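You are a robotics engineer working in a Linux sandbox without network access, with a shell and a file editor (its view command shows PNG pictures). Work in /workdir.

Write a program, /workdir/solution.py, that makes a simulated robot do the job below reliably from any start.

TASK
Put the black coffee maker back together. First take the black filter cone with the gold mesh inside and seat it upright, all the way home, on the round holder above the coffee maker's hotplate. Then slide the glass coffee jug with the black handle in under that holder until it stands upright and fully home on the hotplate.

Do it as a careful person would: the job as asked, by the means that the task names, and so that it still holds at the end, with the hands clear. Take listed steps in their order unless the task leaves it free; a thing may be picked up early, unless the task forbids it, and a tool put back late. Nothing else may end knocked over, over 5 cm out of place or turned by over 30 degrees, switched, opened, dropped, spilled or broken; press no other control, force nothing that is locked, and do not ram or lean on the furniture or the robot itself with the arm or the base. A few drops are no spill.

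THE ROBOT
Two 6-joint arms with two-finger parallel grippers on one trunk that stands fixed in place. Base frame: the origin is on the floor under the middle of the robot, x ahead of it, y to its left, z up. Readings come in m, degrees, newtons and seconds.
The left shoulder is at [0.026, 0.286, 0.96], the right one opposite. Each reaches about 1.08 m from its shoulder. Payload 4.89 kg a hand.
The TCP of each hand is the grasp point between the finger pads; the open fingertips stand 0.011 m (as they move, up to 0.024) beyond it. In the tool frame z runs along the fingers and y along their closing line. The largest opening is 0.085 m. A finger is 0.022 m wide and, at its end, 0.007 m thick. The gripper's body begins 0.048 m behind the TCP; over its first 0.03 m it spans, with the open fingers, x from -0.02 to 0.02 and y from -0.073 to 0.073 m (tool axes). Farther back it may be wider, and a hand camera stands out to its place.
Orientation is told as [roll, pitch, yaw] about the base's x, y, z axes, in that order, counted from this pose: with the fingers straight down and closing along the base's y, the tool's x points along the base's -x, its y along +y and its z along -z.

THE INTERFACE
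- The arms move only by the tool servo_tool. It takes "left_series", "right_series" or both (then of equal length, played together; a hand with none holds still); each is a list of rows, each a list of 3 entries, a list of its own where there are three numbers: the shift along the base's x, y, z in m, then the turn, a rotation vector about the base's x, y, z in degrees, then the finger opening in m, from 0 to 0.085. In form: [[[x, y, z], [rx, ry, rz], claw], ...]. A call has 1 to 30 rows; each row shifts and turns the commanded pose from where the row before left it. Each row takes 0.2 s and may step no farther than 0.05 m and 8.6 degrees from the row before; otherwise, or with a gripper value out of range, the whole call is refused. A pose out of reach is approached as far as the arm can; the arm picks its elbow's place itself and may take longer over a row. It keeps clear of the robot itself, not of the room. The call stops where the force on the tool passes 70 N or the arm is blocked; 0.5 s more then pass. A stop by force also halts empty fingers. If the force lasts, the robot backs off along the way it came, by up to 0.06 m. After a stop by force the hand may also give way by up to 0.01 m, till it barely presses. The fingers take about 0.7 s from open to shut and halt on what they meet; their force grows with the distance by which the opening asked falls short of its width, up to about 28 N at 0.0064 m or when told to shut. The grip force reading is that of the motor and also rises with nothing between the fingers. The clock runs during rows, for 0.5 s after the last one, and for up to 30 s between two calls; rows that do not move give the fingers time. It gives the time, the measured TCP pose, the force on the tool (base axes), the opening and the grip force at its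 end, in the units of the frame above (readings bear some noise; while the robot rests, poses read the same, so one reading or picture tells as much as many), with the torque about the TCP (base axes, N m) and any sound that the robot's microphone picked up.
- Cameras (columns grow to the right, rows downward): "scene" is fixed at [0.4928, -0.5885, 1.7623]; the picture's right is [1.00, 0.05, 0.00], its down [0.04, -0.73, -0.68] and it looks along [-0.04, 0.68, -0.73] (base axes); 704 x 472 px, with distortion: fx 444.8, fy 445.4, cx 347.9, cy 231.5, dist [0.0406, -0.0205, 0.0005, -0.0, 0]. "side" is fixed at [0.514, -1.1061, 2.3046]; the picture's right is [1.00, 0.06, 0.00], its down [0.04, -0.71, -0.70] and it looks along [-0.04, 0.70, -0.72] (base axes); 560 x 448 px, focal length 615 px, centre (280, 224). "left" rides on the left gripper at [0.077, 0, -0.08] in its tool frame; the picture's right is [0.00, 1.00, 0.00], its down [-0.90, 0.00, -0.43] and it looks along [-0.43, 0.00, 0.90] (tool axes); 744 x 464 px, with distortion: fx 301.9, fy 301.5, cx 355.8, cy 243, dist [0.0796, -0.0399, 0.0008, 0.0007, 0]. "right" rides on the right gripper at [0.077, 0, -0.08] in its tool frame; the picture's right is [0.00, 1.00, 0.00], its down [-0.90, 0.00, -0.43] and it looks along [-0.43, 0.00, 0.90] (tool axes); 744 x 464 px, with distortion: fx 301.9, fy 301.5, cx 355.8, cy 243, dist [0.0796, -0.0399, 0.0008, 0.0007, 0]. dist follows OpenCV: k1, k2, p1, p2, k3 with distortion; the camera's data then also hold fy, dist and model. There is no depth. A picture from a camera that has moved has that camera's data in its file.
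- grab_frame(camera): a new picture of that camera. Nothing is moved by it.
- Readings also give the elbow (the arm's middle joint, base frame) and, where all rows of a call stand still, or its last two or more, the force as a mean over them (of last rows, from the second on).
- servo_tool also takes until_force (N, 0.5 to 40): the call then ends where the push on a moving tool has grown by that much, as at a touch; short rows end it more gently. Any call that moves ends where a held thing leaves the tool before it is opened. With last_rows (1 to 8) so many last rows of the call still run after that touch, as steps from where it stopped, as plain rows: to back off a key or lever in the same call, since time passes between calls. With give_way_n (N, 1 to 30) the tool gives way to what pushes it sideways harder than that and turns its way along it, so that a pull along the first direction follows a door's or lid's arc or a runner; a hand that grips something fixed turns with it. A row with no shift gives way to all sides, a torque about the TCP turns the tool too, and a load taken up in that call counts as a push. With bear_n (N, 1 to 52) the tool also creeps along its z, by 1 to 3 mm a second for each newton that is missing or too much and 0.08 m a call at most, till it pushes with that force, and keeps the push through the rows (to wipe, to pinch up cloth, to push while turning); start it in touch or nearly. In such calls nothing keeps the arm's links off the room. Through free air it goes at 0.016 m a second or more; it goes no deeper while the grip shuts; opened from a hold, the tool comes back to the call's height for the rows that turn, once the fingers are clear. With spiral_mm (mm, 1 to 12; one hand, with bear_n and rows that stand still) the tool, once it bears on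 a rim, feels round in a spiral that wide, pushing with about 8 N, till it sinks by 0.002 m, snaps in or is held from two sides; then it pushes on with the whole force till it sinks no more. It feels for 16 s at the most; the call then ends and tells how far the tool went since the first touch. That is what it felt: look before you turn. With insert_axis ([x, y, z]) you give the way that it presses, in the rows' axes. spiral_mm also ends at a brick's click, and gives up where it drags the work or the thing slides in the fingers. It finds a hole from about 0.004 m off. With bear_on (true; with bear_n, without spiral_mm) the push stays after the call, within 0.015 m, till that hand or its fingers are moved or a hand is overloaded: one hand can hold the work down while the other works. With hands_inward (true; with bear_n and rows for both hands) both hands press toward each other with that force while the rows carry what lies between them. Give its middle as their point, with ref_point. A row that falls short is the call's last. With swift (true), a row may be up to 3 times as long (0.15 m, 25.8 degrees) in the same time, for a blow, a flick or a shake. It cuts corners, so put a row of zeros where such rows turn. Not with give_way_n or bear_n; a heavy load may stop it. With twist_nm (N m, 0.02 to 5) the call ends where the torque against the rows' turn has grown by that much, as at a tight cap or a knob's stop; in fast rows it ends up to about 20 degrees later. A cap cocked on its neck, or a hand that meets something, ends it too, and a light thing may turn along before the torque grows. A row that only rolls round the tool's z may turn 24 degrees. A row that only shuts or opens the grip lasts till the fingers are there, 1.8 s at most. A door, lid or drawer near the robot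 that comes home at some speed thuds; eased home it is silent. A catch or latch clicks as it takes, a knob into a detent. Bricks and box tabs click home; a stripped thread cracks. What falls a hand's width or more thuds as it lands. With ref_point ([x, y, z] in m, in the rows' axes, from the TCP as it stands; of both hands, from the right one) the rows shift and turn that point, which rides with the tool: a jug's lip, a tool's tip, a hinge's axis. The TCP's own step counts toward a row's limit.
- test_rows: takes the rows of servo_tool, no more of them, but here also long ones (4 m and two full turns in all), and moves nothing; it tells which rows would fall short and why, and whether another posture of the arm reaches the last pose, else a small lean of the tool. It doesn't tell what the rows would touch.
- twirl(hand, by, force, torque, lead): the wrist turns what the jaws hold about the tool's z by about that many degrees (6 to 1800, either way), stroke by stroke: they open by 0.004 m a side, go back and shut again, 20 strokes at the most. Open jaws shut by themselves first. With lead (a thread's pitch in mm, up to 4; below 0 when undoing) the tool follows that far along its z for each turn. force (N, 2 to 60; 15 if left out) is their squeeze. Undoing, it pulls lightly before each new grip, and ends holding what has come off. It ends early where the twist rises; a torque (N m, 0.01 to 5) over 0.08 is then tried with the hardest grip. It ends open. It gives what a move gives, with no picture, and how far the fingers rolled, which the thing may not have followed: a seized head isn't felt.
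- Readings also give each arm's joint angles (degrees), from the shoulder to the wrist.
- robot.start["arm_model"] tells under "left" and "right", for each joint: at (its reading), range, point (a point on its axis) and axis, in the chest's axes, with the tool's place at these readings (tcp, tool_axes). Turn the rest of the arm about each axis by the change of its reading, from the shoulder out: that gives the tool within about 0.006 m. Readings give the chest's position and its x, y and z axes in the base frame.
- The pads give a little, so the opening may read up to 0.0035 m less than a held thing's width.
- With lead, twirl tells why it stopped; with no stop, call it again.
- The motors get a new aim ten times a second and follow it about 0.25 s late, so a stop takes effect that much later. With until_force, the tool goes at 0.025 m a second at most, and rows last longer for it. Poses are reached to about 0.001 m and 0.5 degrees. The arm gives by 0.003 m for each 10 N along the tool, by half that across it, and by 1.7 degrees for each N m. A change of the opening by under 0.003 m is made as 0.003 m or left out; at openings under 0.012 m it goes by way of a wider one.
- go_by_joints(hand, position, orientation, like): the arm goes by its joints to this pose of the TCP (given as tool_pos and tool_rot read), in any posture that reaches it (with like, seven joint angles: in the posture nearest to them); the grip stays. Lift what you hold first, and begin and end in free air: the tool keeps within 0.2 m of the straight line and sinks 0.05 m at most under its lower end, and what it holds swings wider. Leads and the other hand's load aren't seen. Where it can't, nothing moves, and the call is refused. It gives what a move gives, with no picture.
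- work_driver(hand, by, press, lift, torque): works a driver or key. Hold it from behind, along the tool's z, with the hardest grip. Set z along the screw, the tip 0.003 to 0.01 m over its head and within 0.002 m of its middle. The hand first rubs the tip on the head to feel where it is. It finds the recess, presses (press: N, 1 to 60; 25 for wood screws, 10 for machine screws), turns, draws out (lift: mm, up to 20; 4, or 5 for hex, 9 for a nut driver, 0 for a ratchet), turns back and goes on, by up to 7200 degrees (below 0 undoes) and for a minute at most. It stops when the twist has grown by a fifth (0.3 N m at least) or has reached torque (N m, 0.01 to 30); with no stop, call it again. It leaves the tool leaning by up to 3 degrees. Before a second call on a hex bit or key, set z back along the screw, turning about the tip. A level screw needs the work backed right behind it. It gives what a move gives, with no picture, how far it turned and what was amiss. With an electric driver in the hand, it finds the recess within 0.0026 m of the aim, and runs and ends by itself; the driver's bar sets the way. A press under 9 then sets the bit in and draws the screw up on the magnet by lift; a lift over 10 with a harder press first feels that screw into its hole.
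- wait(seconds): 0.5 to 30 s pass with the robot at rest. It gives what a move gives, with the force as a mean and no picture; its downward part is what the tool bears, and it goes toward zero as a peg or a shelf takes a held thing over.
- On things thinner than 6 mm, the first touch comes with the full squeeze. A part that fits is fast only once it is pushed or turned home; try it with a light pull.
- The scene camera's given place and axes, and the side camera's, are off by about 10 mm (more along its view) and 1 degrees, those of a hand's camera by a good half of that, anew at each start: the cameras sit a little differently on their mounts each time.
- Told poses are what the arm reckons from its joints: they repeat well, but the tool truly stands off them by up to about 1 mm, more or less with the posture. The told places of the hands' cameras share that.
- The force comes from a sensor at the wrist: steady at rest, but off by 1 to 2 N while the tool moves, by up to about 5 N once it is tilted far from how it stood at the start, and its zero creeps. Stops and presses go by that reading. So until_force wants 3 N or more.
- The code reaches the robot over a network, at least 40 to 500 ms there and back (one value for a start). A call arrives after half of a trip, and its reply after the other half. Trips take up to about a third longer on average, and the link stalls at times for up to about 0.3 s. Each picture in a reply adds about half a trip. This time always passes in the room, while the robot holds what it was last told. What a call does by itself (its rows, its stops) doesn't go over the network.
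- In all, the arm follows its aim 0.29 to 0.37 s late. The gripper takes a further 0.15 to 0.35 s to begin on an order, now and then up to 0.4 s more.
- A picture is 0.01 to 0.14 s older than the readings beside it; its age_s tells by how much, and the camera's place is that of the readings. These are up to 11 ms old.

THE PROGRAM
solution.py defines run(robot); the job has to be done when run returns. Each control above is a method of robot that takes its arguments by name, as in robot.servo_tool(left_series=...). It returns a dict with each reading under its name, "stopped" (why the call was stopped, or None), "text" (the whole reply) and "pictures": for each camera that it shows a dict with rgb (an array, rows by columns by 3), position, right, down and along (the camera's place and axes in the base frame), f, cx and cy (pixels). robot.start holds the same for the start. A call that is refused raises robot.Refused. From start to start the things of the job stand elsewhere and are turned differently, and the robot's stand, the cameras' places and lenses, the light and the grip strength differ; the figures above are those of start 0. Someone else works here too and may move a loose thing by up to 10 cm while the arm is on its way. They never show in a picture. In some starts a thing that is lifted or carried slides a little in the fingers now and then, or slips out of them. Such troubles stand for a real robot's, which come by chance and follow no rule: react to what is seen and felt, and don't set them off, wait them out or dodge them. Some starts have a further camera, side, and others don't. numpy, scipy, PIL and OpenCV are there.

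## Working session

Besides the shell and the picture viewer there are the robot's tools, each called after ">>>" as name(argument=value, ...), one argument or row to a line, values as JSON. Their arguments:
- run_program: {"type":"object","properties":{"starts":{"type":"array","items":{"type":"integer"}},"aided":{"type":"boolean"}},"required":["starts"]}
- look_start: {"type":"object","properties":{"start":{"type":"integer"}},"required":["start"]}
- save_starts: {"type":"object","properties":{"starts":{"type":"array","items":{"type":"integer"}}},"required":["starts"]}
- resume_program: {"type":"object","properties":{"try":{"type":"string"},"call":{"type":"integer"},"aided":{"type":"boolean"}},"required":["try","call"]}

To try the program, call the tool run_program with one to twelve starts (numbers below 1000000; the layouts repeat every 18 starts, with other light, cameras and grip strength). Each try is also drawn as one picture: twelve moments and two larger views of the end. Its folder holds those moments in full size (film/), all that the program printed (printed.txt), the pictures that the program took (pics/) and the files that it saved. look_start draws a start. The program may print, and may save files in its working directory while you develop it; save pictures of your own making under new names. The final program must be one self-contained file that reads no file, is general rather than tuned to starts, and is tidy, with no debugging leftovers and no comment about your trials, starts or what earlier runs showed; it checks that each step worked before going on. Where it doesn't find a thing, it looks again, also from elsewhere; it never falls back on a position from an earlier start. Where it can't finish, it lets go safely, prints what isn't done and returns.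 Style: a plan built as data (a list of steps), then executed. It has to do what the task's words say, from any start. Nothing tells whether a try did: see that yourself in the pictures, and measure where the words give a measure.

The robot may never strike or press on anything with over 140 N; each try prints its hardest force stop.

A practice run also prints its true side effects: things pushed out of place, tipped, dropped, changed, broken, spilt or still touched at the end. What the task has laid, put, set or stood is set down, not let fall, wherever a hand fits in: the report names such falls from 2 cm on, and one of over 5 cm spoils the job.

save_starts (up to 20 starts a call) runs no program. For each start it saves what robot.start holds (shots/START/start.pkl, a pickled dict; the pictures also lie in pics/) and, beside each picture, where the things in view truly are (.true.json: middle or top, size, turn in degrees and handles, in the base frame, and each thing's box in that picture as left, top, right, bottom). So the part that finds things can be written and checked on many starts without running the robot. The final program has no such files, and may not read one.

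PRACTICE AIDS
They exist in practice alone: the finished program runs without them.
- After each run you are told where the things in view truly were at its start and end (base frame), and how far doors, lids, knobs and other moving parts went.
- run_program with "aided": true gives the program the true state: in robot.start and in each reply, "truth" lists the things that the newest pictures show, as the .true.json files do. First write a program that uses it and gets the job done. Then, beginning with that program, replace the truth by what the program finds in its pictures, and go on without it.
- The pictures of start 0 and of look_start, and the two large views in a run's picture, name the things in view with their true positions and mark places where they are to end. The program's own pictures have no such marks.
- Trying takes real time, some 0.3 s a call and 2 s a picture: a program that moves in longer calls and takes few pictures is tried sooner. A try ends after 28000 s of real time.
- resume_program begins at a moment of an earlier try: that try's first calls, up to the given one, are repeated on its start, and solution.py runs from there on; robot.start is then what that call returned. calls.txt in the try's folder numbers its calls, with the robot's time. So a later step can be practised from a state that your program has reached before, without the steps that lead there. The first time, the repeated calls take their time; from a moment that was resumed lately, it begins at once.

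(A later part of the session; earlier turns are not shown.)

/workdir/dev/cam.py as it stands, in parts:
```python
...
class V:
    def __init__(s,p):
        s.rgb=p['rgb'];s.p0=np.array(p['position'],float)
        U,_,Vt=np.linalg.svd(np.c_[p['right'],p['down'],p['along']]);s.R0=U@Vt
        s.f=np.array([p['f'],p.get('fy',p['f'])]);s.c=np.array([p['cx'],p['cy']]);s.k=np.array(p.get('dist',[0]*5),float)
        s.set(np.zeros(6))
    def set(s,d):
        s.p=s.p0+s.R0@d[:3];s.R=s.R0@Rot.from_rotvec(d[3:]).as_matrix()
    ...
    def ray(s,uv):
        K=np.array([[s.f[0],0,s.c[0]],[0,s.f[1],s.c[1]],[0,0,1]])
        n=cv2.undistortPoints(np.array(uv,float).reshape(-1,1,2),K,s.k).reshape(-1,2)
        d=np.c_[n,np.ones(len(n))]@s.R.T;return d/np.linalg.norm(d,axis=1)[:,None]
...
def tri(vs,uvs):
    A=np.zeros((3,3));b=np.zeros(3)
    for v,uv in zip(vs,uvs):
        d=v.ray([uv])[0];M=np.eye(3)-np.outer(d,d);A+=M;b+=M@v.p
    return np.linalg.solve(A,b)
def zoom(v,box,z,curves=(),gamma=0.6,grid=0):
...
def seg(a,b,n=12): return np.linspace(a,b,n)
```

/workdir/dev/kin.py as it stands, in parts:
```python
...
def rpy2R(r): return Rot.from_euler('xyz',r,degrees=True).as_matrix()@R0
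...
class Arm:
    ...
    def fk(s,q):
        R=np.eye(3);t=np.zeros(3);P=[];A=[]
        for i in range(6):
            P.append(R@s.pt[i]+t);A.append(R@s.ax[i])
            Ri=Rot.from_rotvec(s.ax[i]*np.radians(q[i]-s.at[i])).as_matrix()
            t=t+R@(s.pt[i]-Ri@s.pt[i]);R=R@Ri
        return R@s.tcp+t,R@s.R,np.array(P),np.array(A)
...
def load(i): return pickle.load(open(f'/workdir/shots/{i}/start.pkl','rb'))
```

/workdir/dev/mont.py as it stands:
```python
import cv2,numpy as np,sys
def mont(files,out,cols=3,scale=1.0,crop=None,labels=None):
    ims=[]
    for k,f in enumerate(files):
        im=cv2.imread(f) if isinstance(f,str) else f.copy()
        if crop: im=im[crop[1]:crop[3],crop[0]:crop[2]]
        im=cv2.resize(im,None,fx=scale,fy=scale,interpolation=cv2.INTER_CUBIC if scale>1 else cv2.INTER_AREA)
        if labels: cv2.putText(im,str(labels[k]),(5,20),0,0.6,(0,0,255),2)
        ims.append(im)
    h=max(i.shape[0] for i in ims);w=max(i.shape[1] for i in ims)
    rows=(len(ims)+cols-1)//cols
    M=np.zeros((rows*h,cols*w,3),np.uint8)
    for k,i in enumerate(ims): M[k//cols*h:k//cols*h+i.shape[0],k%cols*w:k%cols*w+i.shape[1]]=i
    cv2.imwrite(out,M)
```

View /workdir/dev/m1.png

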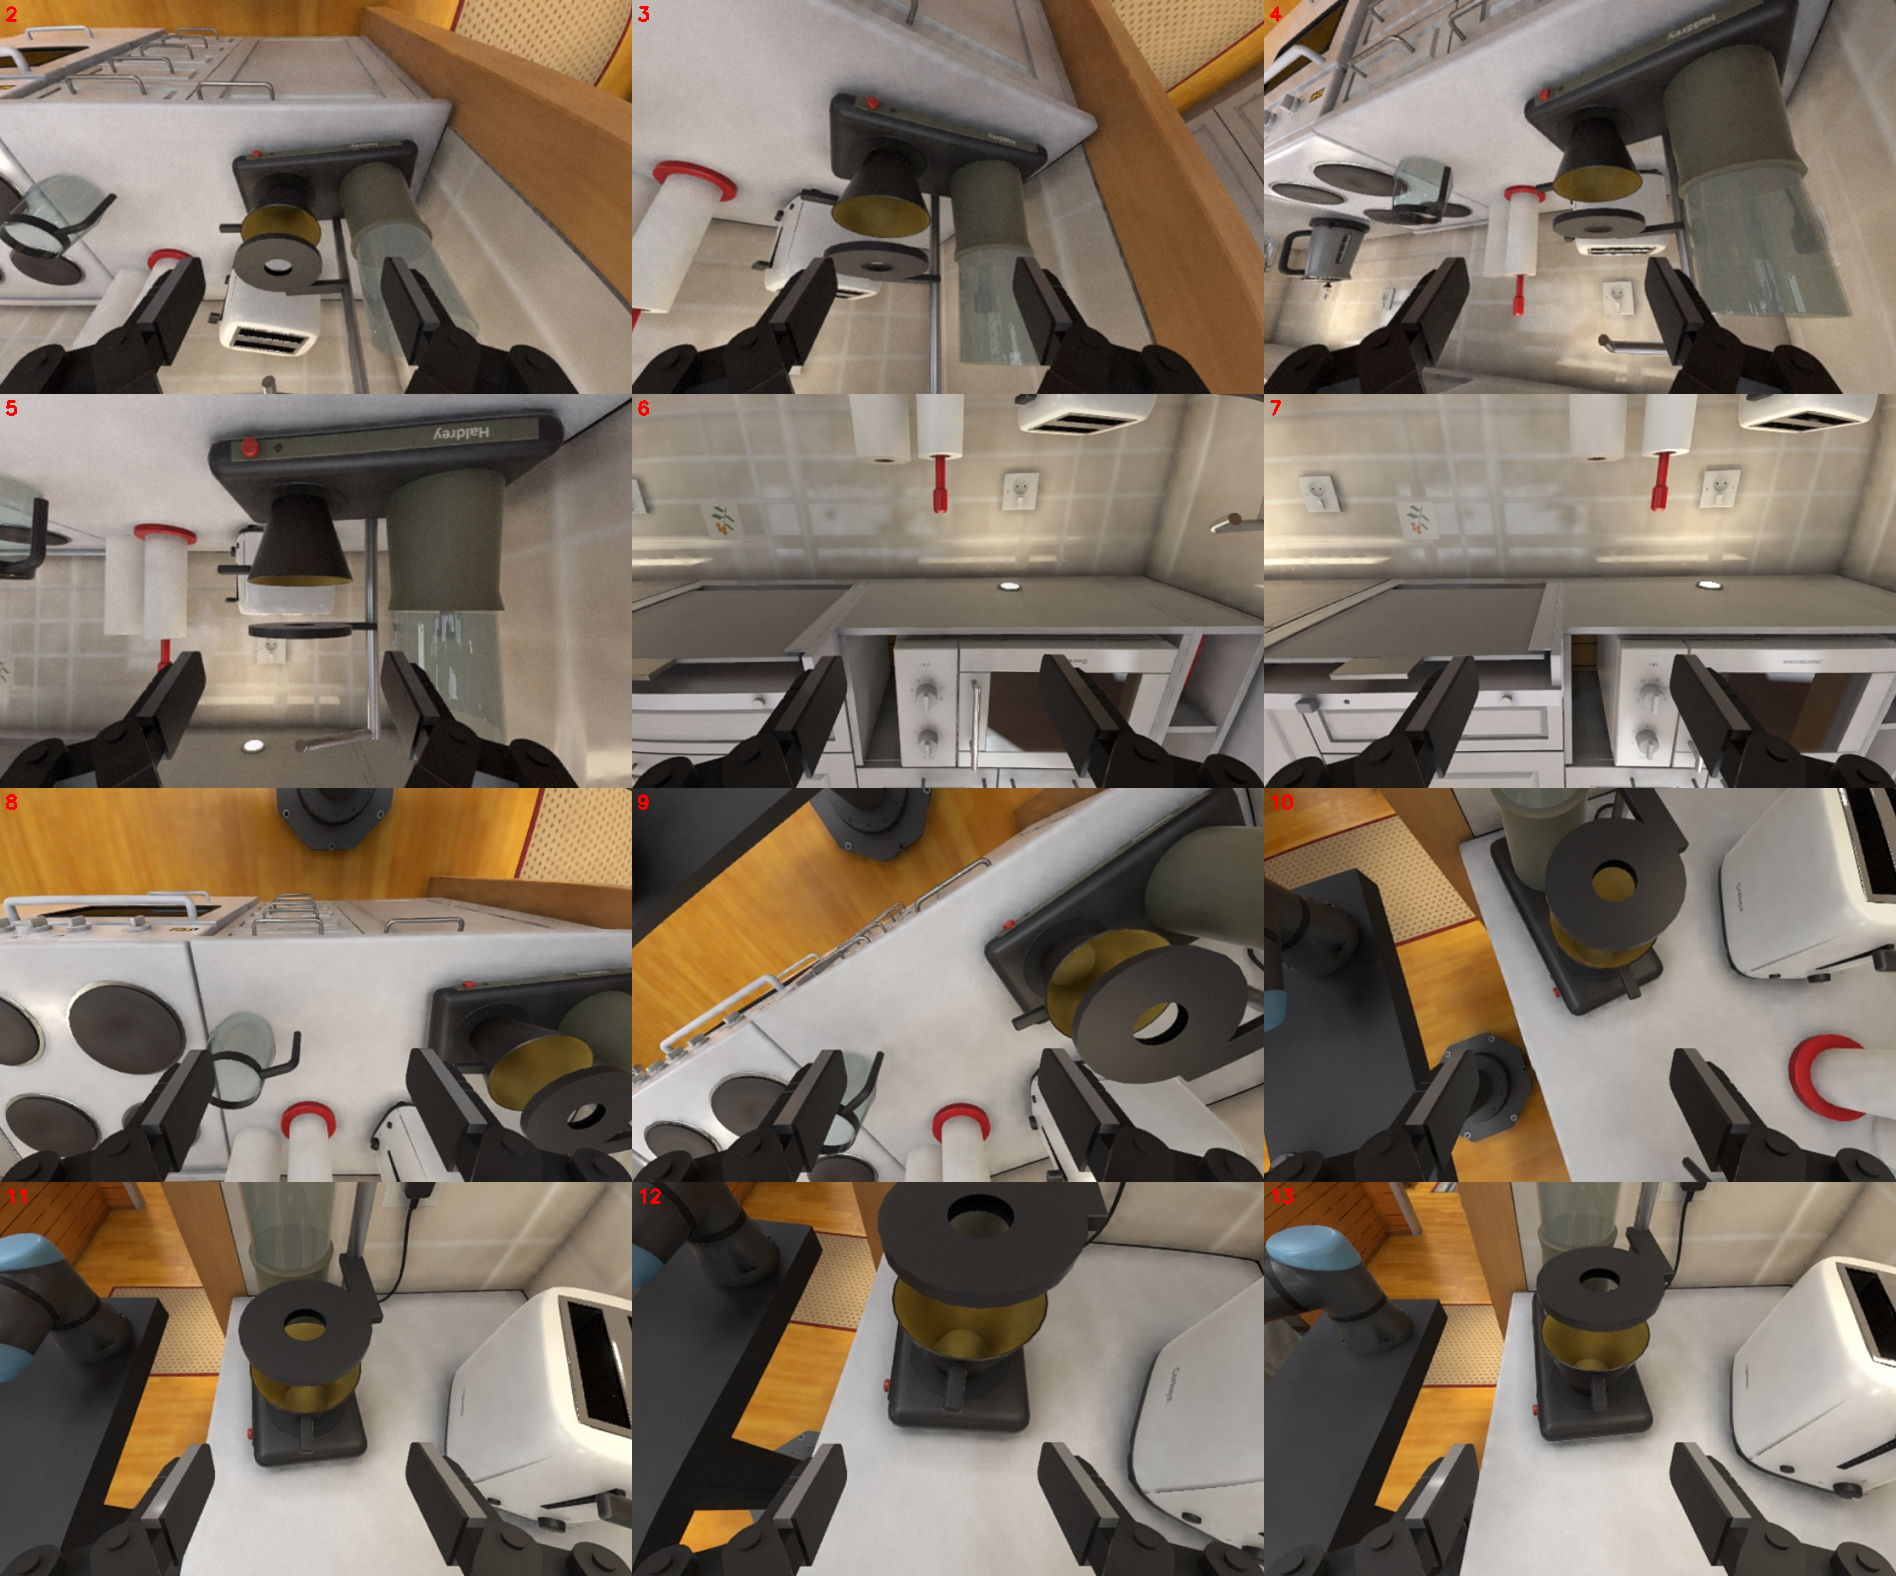

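View /workdir/dev/m2.png

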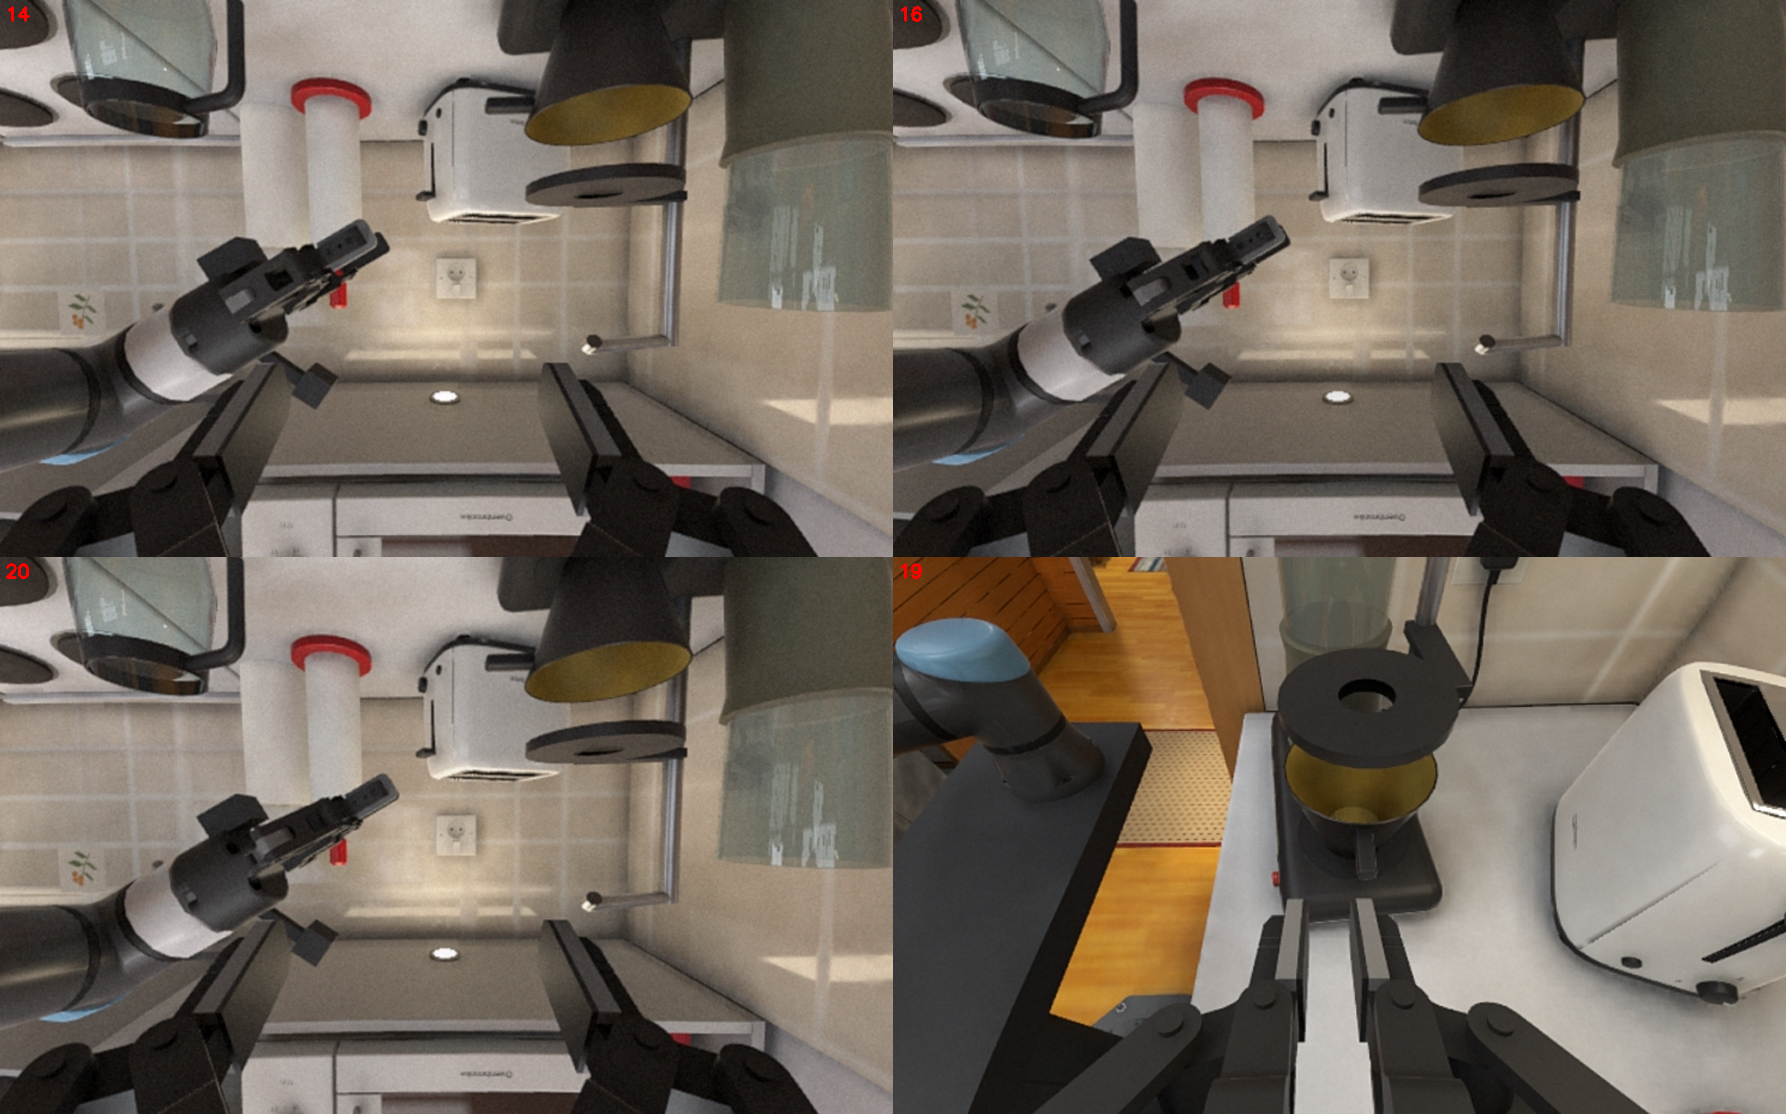

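```bash
cd /workdir/dev; cat > t3.py <<'E'
import pickle,cv2,numpy as np
from mont import mont
from cam import *
L=pickle.load(open('../runs/005_start0/log.pkl','rb'))
vs=[V(p) for h,p,r in L]
mont([zoom(vs[6],np.array([0,200,400,464]),2.3,gamma=.8,grid=20),zoom(vs[7],np.array([100,200,500,464]),2.3,gamma=.8,grid=20)],'m1.png',2)
print(vs[6].p,vs[7].p)
import json
t=json.load(open('../shots/0/pics/000_scene.true.json'))
t=t['things'] if isinstance(t,dict) else t
for o in t: print({k:v for k,v in o.items() if k!='box'})
E
python t3.py
```

```text
[ 0.2621 -0.1284  1.2115] [ 0.2629 -0.2938  1.2104]
{'name': 'permanent mesh coffee filter', 'centre': [0.548, 0.152, 0.988], 'size': [0.164, 0.122, 0.096], 'yaw': -90.0, 'tilt': 0, 'foot_top_z': [0.94, 1.036]}
{'name': 'coffee maker filter seat', 'top': [0.548, 0.17, 1.098], 'size': [0.11, 0.11], 'yaw': -84.0}
{'name': 'coffee jug', 'centre': [0.567, -0.215, 0.962], 'size': [0.163, 0.11, 0.125], 'yaw': 104.0, 'tilt': 0, 'foot_top_z': [0.9, 1.025]}
{'name': 'coffee maker hotplate', 'top': [0.548, 0.17, 0.94], 'size': [0.12, 0.12], 'yaw': -84.0}
{'name': 'coffee maker water tank', 'centre': [0.531, 0.329, 1.133], 'size': [0.108, 0.103, 0.125], 'yaw': -84.0, 'tilt': 0, 'foot_top_z': [1.07, 1.195]}
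{'name': 'microwave timer dial', 'centre': [0.633, -0.154, 1.529], 'handles': [[0.633, -0.154, 1.529]], 'moves': 'turns', 'axis': [1.0, 0.0, 0.0], 'pivot': [0.647, -0.154, 1.529], 'now': 0.0, 'shut_open': [0.0, 300.0]}
{'name': 'hood light button', 'centre': [0.566, -0.39, 1.476], 'handles': [[0.563, -0.39, 1.476]], 'moves': 'slides', 'axis': [1.0, 0.0, 0.0], 'now': -0.0, 'shut_open': [0.0, 0.003]}
{'name': 'microwave door', 'centre': [0.661, 0.081, 1.576], 'handles': [[0.609, -0.069, 1.576]], 'moves': 'turns', 'axis': [0.0, 0.0, -1.0], 'pivot': [0.647, 0.258, 1.57], 'now': 0.0, 'shut_open': [0.0, 100.0]}
{'name': 'microwave power dial', 'centre': [0.633, -0.154, 1.634], 'handles': [[0.633, -0.154, 1.634]], 'moves': 'turns', 'axis': [1.0, 0.0, 0.0], 'pivot': [0.647, -0.154, 1.634], 'now': 180.0, 'shut_open': [0.0, 180.0]}
```

View /workdir/dev/m1.png

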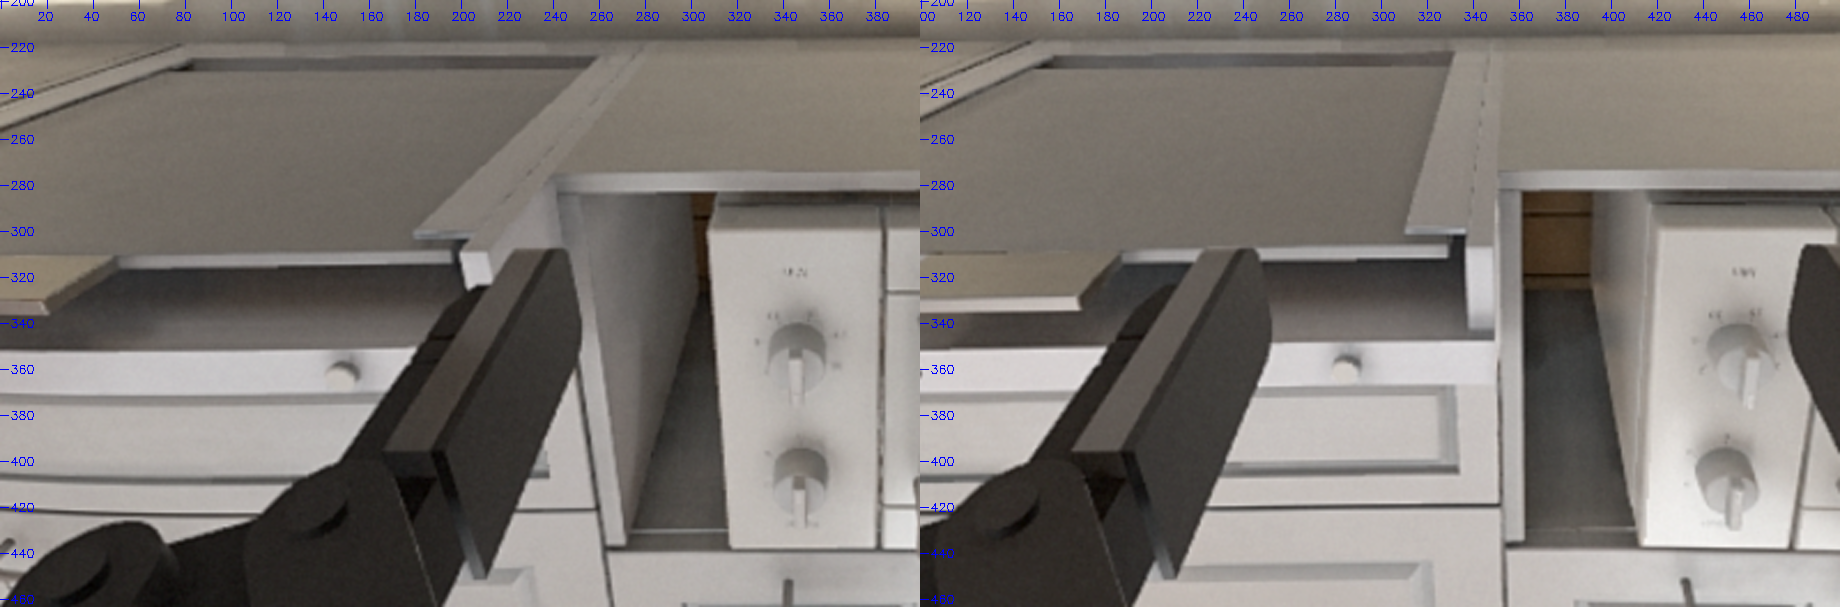

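```bash
cd /workdir/dev; cat > t3.py <<'E'
import pickle,cv2,numpy as np
from mont import mont
from cam import *
from kin import *
np.set_printoptions(precision=4,suppress=True)
L=pickle.load(open('../runs/005_start0/log.pkl','rb'))
vs=[V(p) for h,p,r in L]
d=np.load('d_right.npy');print(d)
for v in vs[6:8]: v.set(d)
H=np.array([.548,.17,0])
for n,a,b in [('shelf',(241,275),(351,274)),('lip',(180,301),(311,299)),('side',(201,309),(337,307)),('pull',(20,332),(169,329)),('pull2',(50,310),(186,309)),('button',(148,362),(285,359))]:
    print(n,tri(vs[6:8],[a,b])-H)
# gripper outline from left view 20
v=vs[20];r=L[20][2];p=np.array(r['right_tool_pos']);R=rpy2R(r['right_tool_rot'])
cs=[]
for x in np.arange(-.1,.121,.02):
    cs.append(p+seg([x,0,.04],[x,0,-.3],18)@R.T)
im=zoom(v,np.array([0,150,400,420]),4,cs,gamma=.6)
cv2.imwrite('m1.png',im)
a=Arm(load(0),'right');q=np.array(r['right_joint angles'])[a.idx];print((a.fk(q)[2]-p)@R)
E
python t3.py
```

```text
[-0.0018 -0.0001  0.0012  0.0003 -0.0082  0.011 ]
shelf [ 0.1272 -0.4777  1.4132]
lip [ 0.0553 -0.5276  1.4128]
side [ 0.0375 -0.4932  1.4139]
pull [ 0.0062 -0.679   1.4192]
pull2 [ 0.0456 -0.6807  1.4171]
button [ 0.0186 -0.5579  1.4743]
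[[-0.3507 -0.4584 -0.2481]
 [-0.2823 -0.4721 -0.129 ]
 [ 0.0216 -0.4492 -0.453 ]
 [-0.0824 -0.0852 -0.3514]
 [-0.0194 -0.0978 -0.2419]
 [ 0.0003  0.0003 -0.142 ]]
```

View /workdir/dev/m1.png

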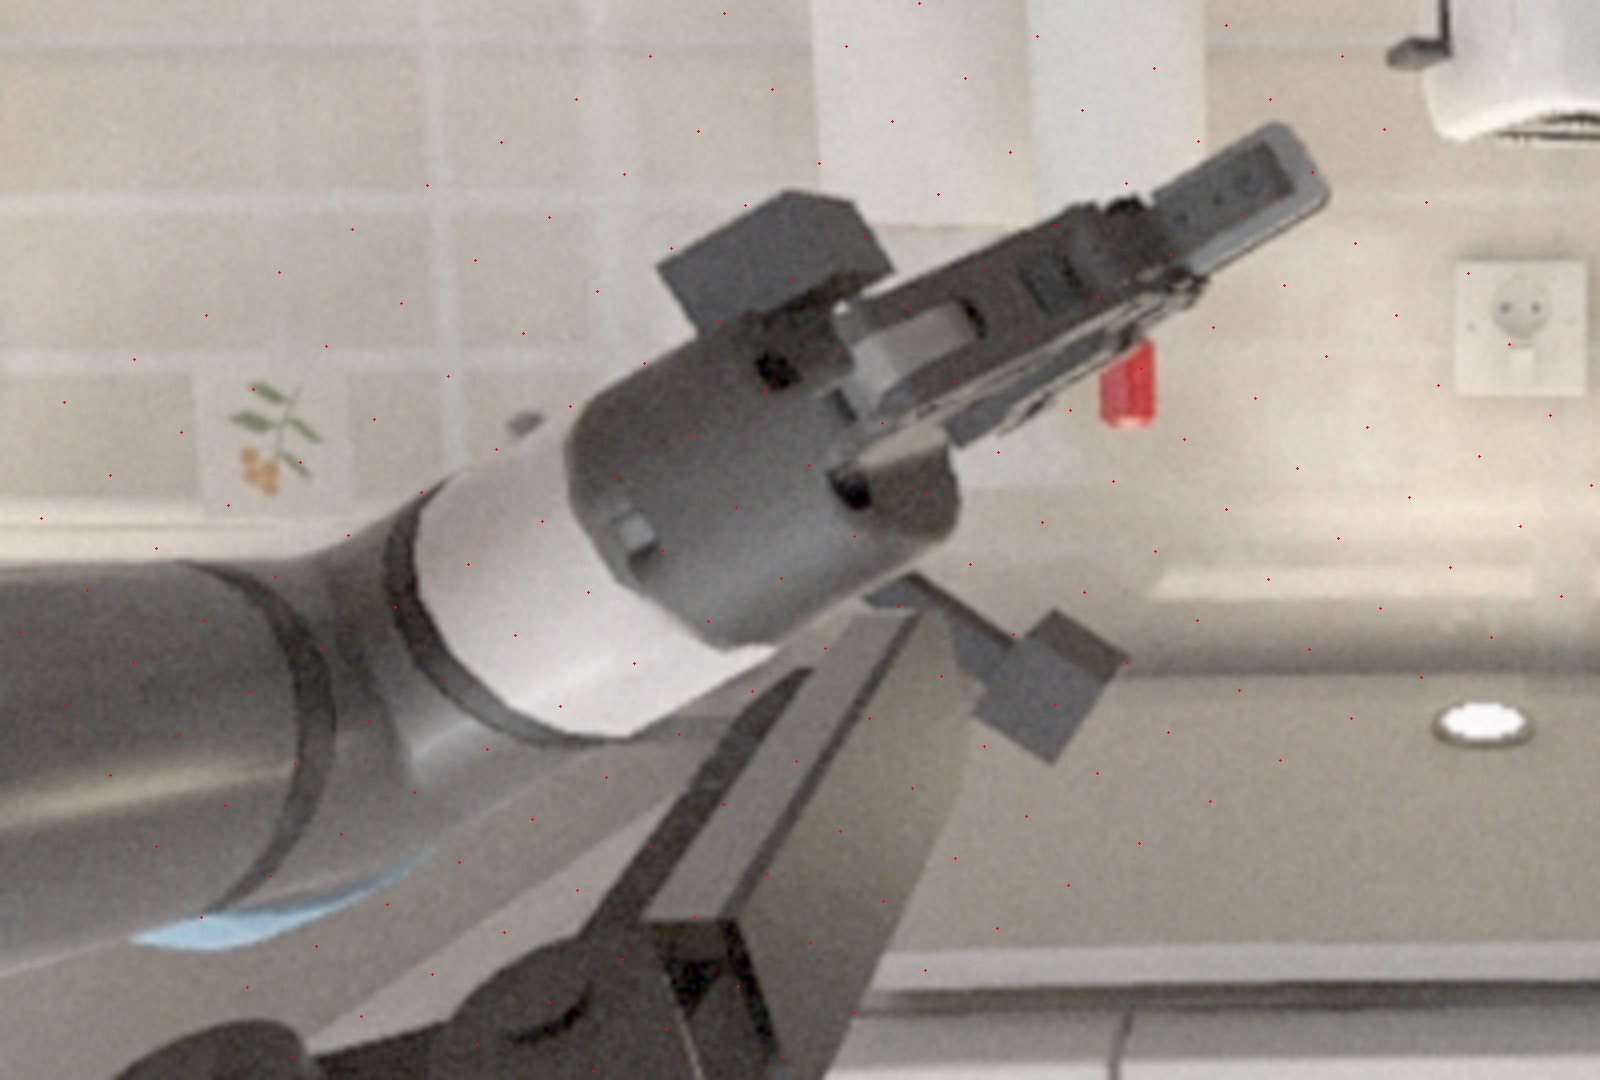

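```bash
cd /workdir/dev; cat > t3.py <<'E'
import pickle,cv2,numpy as np,json
from mont import mont
from cam import *
from kin import *
np.set_printoptions(precision=4,suppress=True)
L=pickle.load(open('../runs/005_start0/log.pkl','rb'))
vs=[V(p) for h,p,r in L]
v=vs[20];r=L[20][2];p=np.array(r['right_tool_pos']);R=rpy2R(r['right_tool_rot'])
for n,uv,y in [('cam',(1055,610),0),('cam',(1128,657),0),('cam',(1053,763),0),('cam',(975,713),0),('box',(790,190),0),('box',(657,268),0),('box',(893,270),0),('body',(955,520),0),('body',(580,410),0),('tip',(1305,160),0)]:
    d=v.ray([np.array(uv)/4+[0,150]])[0]@R;o=(v.p-p)@R;print(n,o+d*(y-o[1])/d[1])
for i in range(18):
    t=json.load(open(f'../shots/{i}/pics/000_scene.true.json'));t=t['things'] if isinstance(t,dict) else t
    for c in ('left','right'):
        u=json.load(open(f'../shots/{i}/pics/000_{c}.true.json'));t+=u['things'] if isinstance(u,dict) else u
    g={o['name']:o for o in t};H=np.array(g['coffee maker filter seat']['top']);j=g['coffee jug'];a=np.radians(j['yaw'])
    s=load(i)
    print(i,H[:2],(np.array(j['centre'])-H)[:2]-.0225*np.array([np.cos(a),np.sin(a)]),j['yaw'],s['left_tool_pos'],s['right_tool_pos'])
mont([zoom(vs[5],np.array([230,10,700,420]),2,gamma=.5,grid=20),zoom(vs[12],np.array([230,0,650,320]),2.4,gamma=.5,grid=20)],'m1.png',2)
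E
python t3.py
```

```text
cam [ 0.0606  0.     -0.0882]
cam [ 0.0796  0.     -0.0789]
cam [ 0.0927  0.     -0.1078]
cam [ 0.0725  0.     -0.1176]
box [-0.0575  0.     -0.089 ]
box [-0.0572  0.     -0.1252]
box [-0.0295  0.     -0.0784]
body [ 0.0295  0.     -0.0974]
body [-0.0376  0.     -0.1584]
tip [-0.0028  0.      0.02  ]
0 [0.548 0.17 ] [ 0.0244 -0.4068] 104.0 [0.3234, 0.214, 1.3627] [0.3655, -0.1288, 1.2879]
1 [0.598 0.17 ] [ 0.0066 -0.2315] 89.0 [0.3426, 0.1827, 1.287] [0.3835, -0.0573, 1.2873]
2 [0.548 0.22 ] [ 0.0875 -0.3362] 99.0 [0.3522, 0.3177, 1.3668] [0.3818, -0.0696, 1.3143]
3 [0.598 0.17 ] [ 0.0346 -0.3594] 94.0 [0.4183, 0.2237, 1.2879] [0.3642, -0.1355, 1.2877]
4 [0.648 0.12 ] [ 0.0022 -0.2003] -75.0 [0.3303, 0.2041, 1.3594] [0.3697, -0.1174, 1.2876]
5 [0.598 0.12 ] [-0.0298 -0.3446] 114.0 [0.3452, 0.177, 1.2881] [0.3566, -0.1527, 1.3206]
6 [0.548 0.22 ] [ 0.0056 -0.2564] 84.0 [0.3443, 0.3266, 1.2875] [0.3858, -0.0428, 1.3175]
7 [0.598 0.17 ] [ 0.0798 -0.3654] -74.0 [0.3434, 0.1797, 1.3552] [0.3814, -0.0705, 1.3391]
8 [0.598 0.17 ] [-0.0275 -0.3872] 81.0 [0.4138, 0.2317, 1.2876] [0.3773, -0.0888, 1.2876]
9 [0.598 0.17 ] [ 0.0309 -0.2063] -119.0 [0.4081, 0.2421, 1.2883] [0.3739, -0.1028, 1.3517]
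10 [0.648 0.22 ] [-0.0182 -0.2386] -166.0 [0.3687, 0.2978, 1.3211] [0.3839, -0.0564, 1.3226]
11 [0.598 0.12 ] [-0.0418 -0.2355] 171.0 [0.3438, 0.1802, 1.288] [0.3584, -0.1482, 1.2879]
12 [0.648 0.17 ] [-0.058  -0.2279] -159.0 [0.4056, 0.2458, 1.2876] [0.3824, -0.069, 1.288]
13 [0.598 0.22 ] [-0.025  -0.3456] -72.0 [0.3184, 0.2228, 1.3659] [0.3865, -0.0332, 1.2867]
14 [0.548 0.22 ] [-0.0343 -0.3231] 79.0 [0.3584, 0.3107, 1.3247] [0.3851, -0.0483, 1.2877]
15 [0.598 0.17 ] [ 0.0591 -0.3877] -169.0 [0.3524, 0.1619, 1.2872] [0.3764, -0.0945, 1.2883]
16 [0.648 0.17 ] [-0.0838 -0.254 ] 49.0 [0.3841, 0.2778, 1.2876] [0.3731, -0.1064, 1.2876]
17 [0.598 0.17 ] [-0.0721 -0.3169] -122.0 [0.323, 0.2152, 1.3462] [0.3668, -0.1264, 1.325]
```

View /workdir/dev/m1.png

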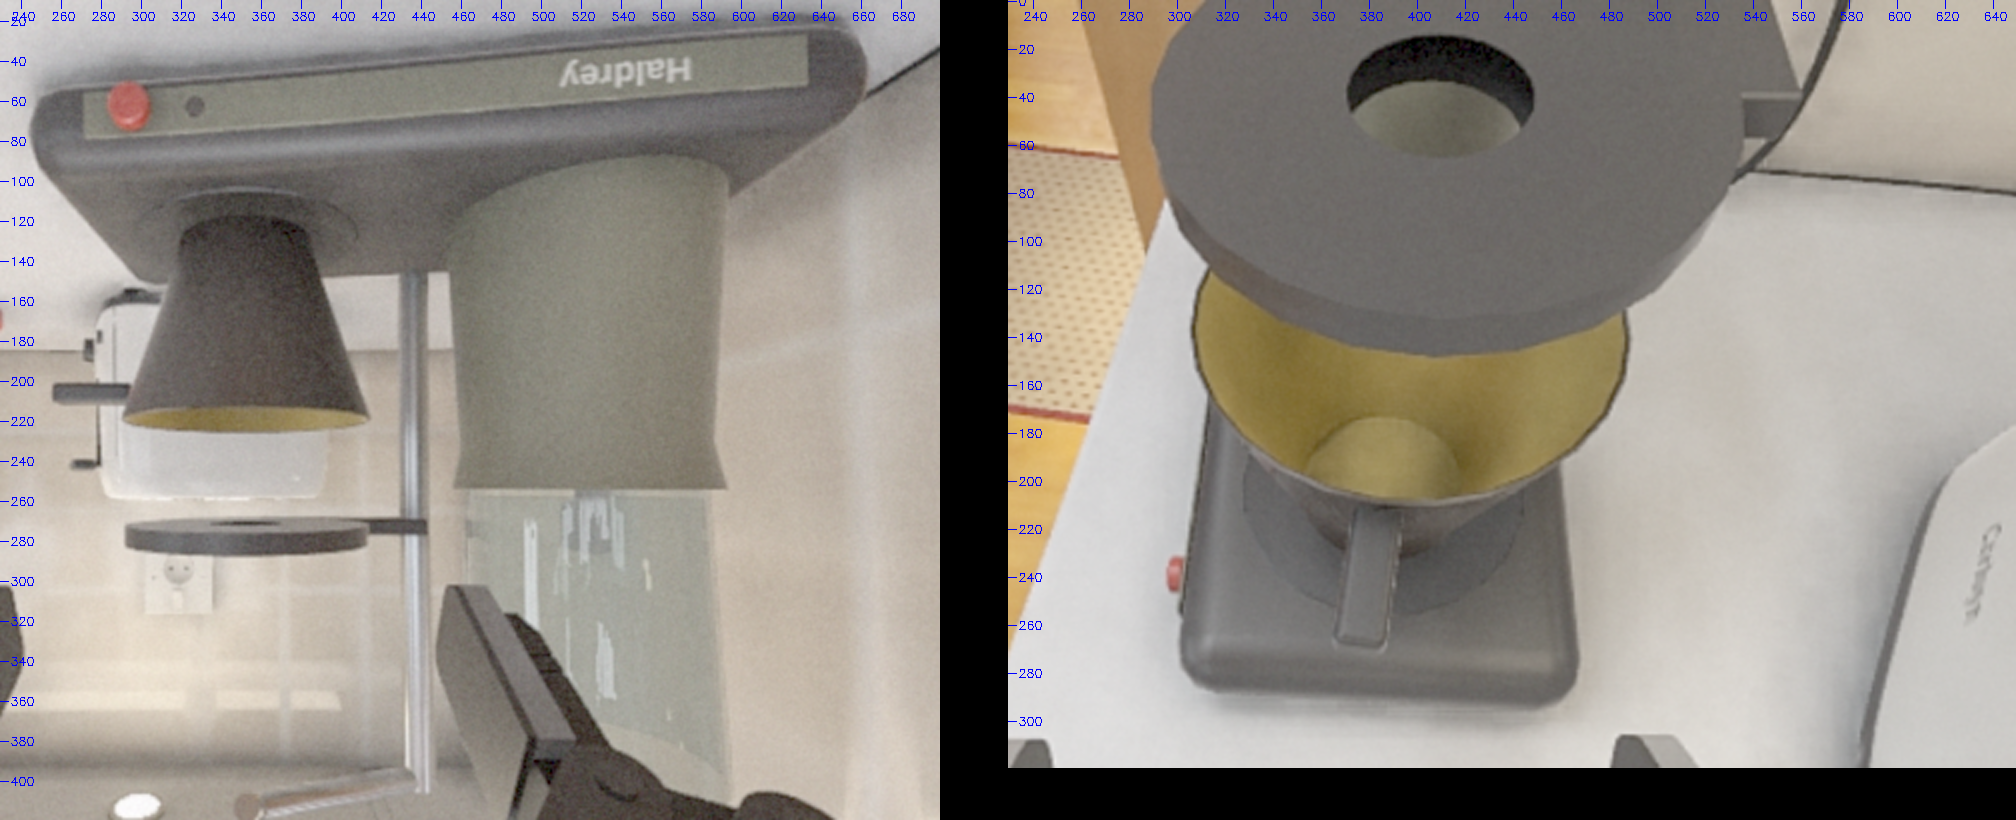

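```bash
cd /workdir/dev; cat > vis.py <<'E'
import cv2
import numpy as np
from scipy.ndimage import map_coordinates
from scipy.spatial.transform import Rotation

UP = np.array([0.0, 0.0, 1.0])
HANDS = ("left", "right")
OPEN = 0.085


def pose(position=(0, 0, 0), rotation=np.eye(3)):
    result = np.eye(4)
    result[:3, :3], result[:3, 3] = rotation, position
    return result


def upright(position, yaw):
    return pose(position, Rotation.from_euler("z", yaw, degrees=True).as_matrix())


def twist(six):
    return pose(six[:3], Rotation.from_rotvec(six[3:]).as_matrix())


def untwist(frame):
    return np.r_[frame[:3, 3], Rotation.from_matrix(frame[:3, :3]).as_rotvec()]


def apply(frame, points):
    return np.asarray(points) @ frame[:3, :3].T + frame[:3, 3]


def circle(radius, height, count=24, x=0.0):
    angle = np.linspace(0, 2 * np.pi, count, endpoint=False)
    return np.c_[x + radius * np.cos(angle), radius * np.sin(angle), np.full(count, height)]


def box(xs, ys, zs):
    return np.array([(x, y, z) for x in xs for y in ys for z in zs], float)


def rounded(corners, radius):
    ball = np.vstack([circle(radius * np.cos(a), radius * np.sin(a), 12) for a in np.radians([-90, -60, -30, 0, 30, 60, 90])])
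    return np.vstack([corner + ball for corner in np.array(corners, float)])


def hoop(inner, outer, low, high):
    rims = np.stack([circle(r, z) for r in (inner, outer) for z in (low, high)], axis=1)
    return [np.vstack([rims[k - 1], rims[k]]) for k in range(len(rims))]


class Shape:
    def __init__(self, outlined, plain=(), gold=None):
        self.parts = list(outlined) + list(plain)
        self.outlined = len(outlined)
        self.points = np.vstack(self.parts)
        self.bounds = np.cumsum([0] + [len(part) for part in self.parts])
        self.gold = gold


G = dict(ro=.060, ri=.019, rt=.010, bx0=-.235, bx1=.083, by0=-.072, by1=.072, bh=.036, br=.012,
         fr=.061, fb=.034, fg=.0595, fh=.096, hz0=.078, hz1=.088, hw=.007, ht=.098,
         jo=.046, ji=.043, j0=.108, j1=.125, jr=.007, jx=.099, jza=.117, jzb=.113, jzc=.04,
         px=.011, py0=.0426, py1=.0496, pz=.011, tx=-.16, tr=.052)


def machine(g=G):
    r = g['br']
    base = rounded(box((g['bx0'] + r, g['bx1'] - r), (g['by0'] + r, g['by1'] - r), (r, g['bh'] - r)), r)
    return Shape(hoop(g['ri'], g['ro'], .198 - g['rt'], .198) + [base],
                 [np.vstack([circle(g['tr'], z, x=g['tx']) for z in (.036, .17)]),
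                  box((-.10, -.02), (.04, .07), (.188, .198))])


def cone(g=G):
    return Shape([np.vstack([circle(g['fb'], 0), circle(g['fr'], g['fh'])]),
                  box((.05, g['ht']), (-g['hw'], g['hw']), (g['hz0'], g['hz1']))], gold=(g['fg'], g['fh']))


def jug(g=G):
    a, b, c = (g['jo'] + .004, 0, g['jza']), (g['jx'], 0, g['jzb']), (g['jx'], 0, g['jzc'])
    return Shape(hoop(g['ji'], g['jo'], g['j0'], g['j1']) + [rounded([a, b], g['jr']), rounded([b, c], g['jr'])])


def gripper(opening, g=G):
    shut = OPEN - min(opening, OPEN)
    tip = g['pz'] + 0.013 * (1 - (1 - shut / OPEN) ** 2)
    inner, outer = g['py0'] - shut / 2, g['py1'] - shut / 2
    pads, links = [], []
    for side in (-1, 1):
        pads.append(box((-g['px'], g['px']), (side * inner, side * outer), (tip - 0.0375, tip)))
        links.append(np.vstack([box((-.008, .008), (side * outer, side * (outer + .004)), (tip - .006,)),
                                box((-.014, .014), (side * outer, side * (outer + .012)), (tip - .04,))]))
        links.append(np.vstack([box((-.019, .019), (side * (inner + .002), side * (outer + .025)), (tip - .042,)),
                                box((-.019, .019), (0, side * .07), (-.09,))]))
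    body = [np.vstack([circle(.04, z) for z in (-.085, -.28)]), box((-.058, 0), (-.015, .015), (-.085, -.125))]
    return Shape(pads, links + body)


PITCH = np.radians(25.46)
MOUNT = pose((0.077, 0, -0.08), np.array([[0, 1, 0], [-np.cos(PITCH), 0, -np.sin(PITCH)], [-np.sin(PITCH), 0, np.cos(PITCH)]]).T)


class View:
    def __init__(self, hand, picture):
        self.hand = hand
        self.focal = np.array([picture["f"], picture.get("fy", picture["f"])])
        self.centre = np.array([picture["cx"], picture["cy"]])
        matrix = np.array([[self.focal[0], 0, self.centre[0]], [0, self.focal[1], self.centre[1]], [0, 0, 1]])
        rgb = np.asarray(picture["rgb"], np.float32)
        self.size = np.array(rgb.shape[1::-1])
        maps = cv2.initUndistortRectifyMap(matrix, np.array(picture.get("dist", [0] * 5), float), None, matrix, tuple(self.size), cv2.CV_32FC1)
        rgb = cv2.remap(rgb, *maps, cv2.INTER_CUBIC, borderMode=cv2.BORDER_REPLICATE)
        self.rgb = rgb
        rgb = cv2.GaussianBlur(rgb, (0, 0), 0.7)
        self.grey = rgb.mean(axis=2)
        self.not_gold = rgb[..., 2] - rgb[..., :2].min(axis=2)
        u, _, vt = np.linalg.svd(np.c_[picture["right"], picture["down"], picture["along"]])
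        self.told = pose(picture["position"], u @ vt)
        self.tool = self.told @ np.linalg.inv(MOUNT)

    def pixels(self, local):
        return local[..., :2] / np.maximum(local[..., 2:], 0.004) * self.focal + self.centre

    def inside(self, uv, margin=2):
        return np.all((uv >= margin) & (uv <= self.size - 1 - margin), axis=-1)


def paint(view, shape, frame, depth=None):
    """Silhouettes of the parts of a shape whose frame is given in the camera's axes."""
    local = apply(frame, shape.points)
    uv = np.clip(view.pixels(local), -2e4, 2e4).astype(np.float32)
    if depth is None:
        depth = np.full(view.grey.shape, np.inf, np.float32)
    hulls = []
    for low, high in zip(shape.bounds, shape.bounds[1:]):
        hull = low + cv2.convexHull(uv[low:high], returnPoints=False).ravel()
        hulls.append(hull)
        if local[low:high, 2].max() > 0.004:
            cv2.fillConvexPoly(depth, np.round(uv[hull] * 16).astype(np.int32), float(np.median(local[low:high, 2])), shift=4)
    return depth, hulls, local, uv


def edges(view, shape, frame, others, spacing=3.0):
    depth, hulls, local, uv = paint(view, shape, frame, others.copy())
    first = np.concatenate(hulls[:shape.outlined])
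    second = np.concatenate([np.roll(hull, -1) for hull in hulls[:shape.outlined]])
    ahead = (local[first, 2] > 0.02) & (local[second, 2] > 0.02)
    first, second = first[ahead], second[ahead]
    along = uv[second] - uv[first]
    length = np.linalg.norm(along, axis=1) + 1e-9
    ends = np.cumsum(length)
    marks = np.arange(spacing / 2, length.sum() - 1e-3, spacing)
    k = np.minimum(np.searchsorted(ends, marks), len(ends) - 1)
    share = (1 - (ends[k] - marks) / length[k])[:, None]
    points = shape.points[first[k]] * (1 - share) + shape.points[second[k]] * share
    normals = np.c_[along[k, 1], -along[k, 0]] / length[k, None]
    at = view.pixels(apply(frame, points))
    keep = view.inside(at, 5)
    points, normals, at = points[keep], normals[keep], at[keep]
    keep = np.ones(len(at), bool)
    for out in (1.8, 3.5):
        x, y = np.round(at + out * normals).astype(int).T
        keep &= np.isinf(depth[y, x])
    points, normals, gold = points[keep], normals[keep], np.zeros(keep.sum(), bool)
    if shape.gold and np.linalg.inv(frame)[2, 3] > shape.gold[1] + 0.012:
        rim = circle(*shape.gold, 120)
        local = apply(frame, rim)
        at = view.pixels(local)
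        along = np.roll(at, 1, axis=0) - np.roll(at, -1, axis=0)
        outward = np.c_[along[:, 1], -along[:, 0]] / (np.linalg.norm(along, axis=1)[:, None] + 1e-9)
        keep = view.inside(at, 5) & (local[:, 2] > 0.02)
        for out in (-4, 0, 4):
            x, y = np.round(at + out * outward)[keep].astype(int).T
            keep[keep] = others[y, x] > local[keep, 2]
        points, normals = np.vstack([points, rim[keep]]), np.vstack([normals, outward[keep]])
        gold = np.r_[gold, np.ones(keep.sum(), bool)]
    return points, normals, gold


def match(view, at, normals, gold, reach):
    """For each outline point: how far along its normal the picture has its edge, and how clear that is (0..1)."""
    steps = np.arange(-reach - 1.5, reach + 1.6, 0.5)
    x, y = (at[:, None] + steps[:, None] * normals[:, None]).transpose(2, 0, 1).astype(np.float32)
    grey, tint = (cv2.remap(image, x, y, cv2.INTER_LINEAR, borderMode=cv2.BORDER_REPLICATE) for image in (view.grey, view.not_gold))
    profile = np.where(gold[:, None], tint, grey)
    rise = profile[:, 4:] - profile[:, :-4]
    clear = rise / (np.where(gold[:, None], 0.6, 1) * (grey[:, :-4] + 15))
    peak = (rise[:, 1:-1] >= rise[:, :-2]) & (rise[:, 1:-1] > rise[:, 2:])
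    offsets = steps[3:-3]
    merit = peak * np.clip(clear[:, 1:-1], 0, 0.5) * np.exp(-(offsets / reach) ** 2)
    rows, best = np.arange(len(at)), merit.argmax(axis=1)
    before, top, after = (rise[rows, best + k] for k in range(3))
    offset = offsets[best] + 0.25 * (before - after) / np.minimum(before - 2 * top + after, -1e-6)
    weight = np.clip((clear[rows, best + 1] - 0.1) / 0.25, 0, 1) * (merit[rows, best] > 0)
    return np.where(weight > 0, offset, 0), weight
E
cat > dbg.py <<'E'
import json,pickle,cv2,numpy as np
from vis import *
from mont import mont
np.set_printoptions(precision=4,suppress=True,linewidth=150)
def truth(i):
    t=[]
    for c in ('scene','left','right'):
        u=json.load(open(f'/workdir/shots/{i}/pics/000_{c}.true.json'));t+=u['things'] if isinstance(u,dict) else u
    g={o['name']:o for o in t};H=np.array(g['coffee maker filter seat']['top']);j=g['coffee jug'];a=np.radians(j['yaw'])
    return dict(machine=upright([H[0],H[1],.9],-84),filter=upright([H[0],H[1],.94],-90),jug=upright(np.r_[np.array(j['centre'][:2])-.0225*np.array([np.cos(a),np.sin(a)]),.9],j['yaw']))
def overlay(view,sets,z=2,crop=None,gamma=.7):
    im=(255*(np.clip(view.rgb[:,:,::-1],0,255)/255.)**gamma).astype(np.uint8)
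    o=np.zeros(2)
    if crop: im=im[crop[1]:crop[3],crop[0]:crop[2]];o=np.array(crop[:2])
    im=cv2.resize(im,None,fx=z,fy=z,interpolation=cv2.INTER_CUBIC)
    for at,w,gold in sets:
        for u,ww,g in zip((at-o+.5)*z-.5,w,gold):
            cv2.circle(im,(int(round(u[0])),int(round(u[1]))),1,((255,255,0) if g else (0,255,0)) if ww>.3 else (0,0,255),-1)
    return im
E
cat > t4.py <<'E'
from dbg import *
L=pickle.load(open('../runs/005_start0/log.pkl','rb'))
T=truth(0);S=dict(machine=machine(),filter=cone(),jug=jug(),grip=gripper(.085));ims=[]
for i in (2,5,8,9,11,12):
    h,p,r=L[i];v=View(h,p);C=np.linalg.inv(v.told);P=dict(T,grip=v.tool);sets=[]
    for n in S:
        d=np.full(v.grey.shape,np.inf,np.float32)
        for m in S:
            if m!=n: paint(v,S[m],C@P[m],d)
        pts,nr,g=edges(v,S[n],C@P[n],d)
        if len(pts)==0: continue
        at=v.pixels(apply(C@P[n],pts));o,w=match(v,at,nr,g,5);sets.append((at,w,g))
    ims.append(overlay(v,sets,1.3))
mont(ims,'m1.png',2)
E
python t4.py
```

```text
(no output)
```

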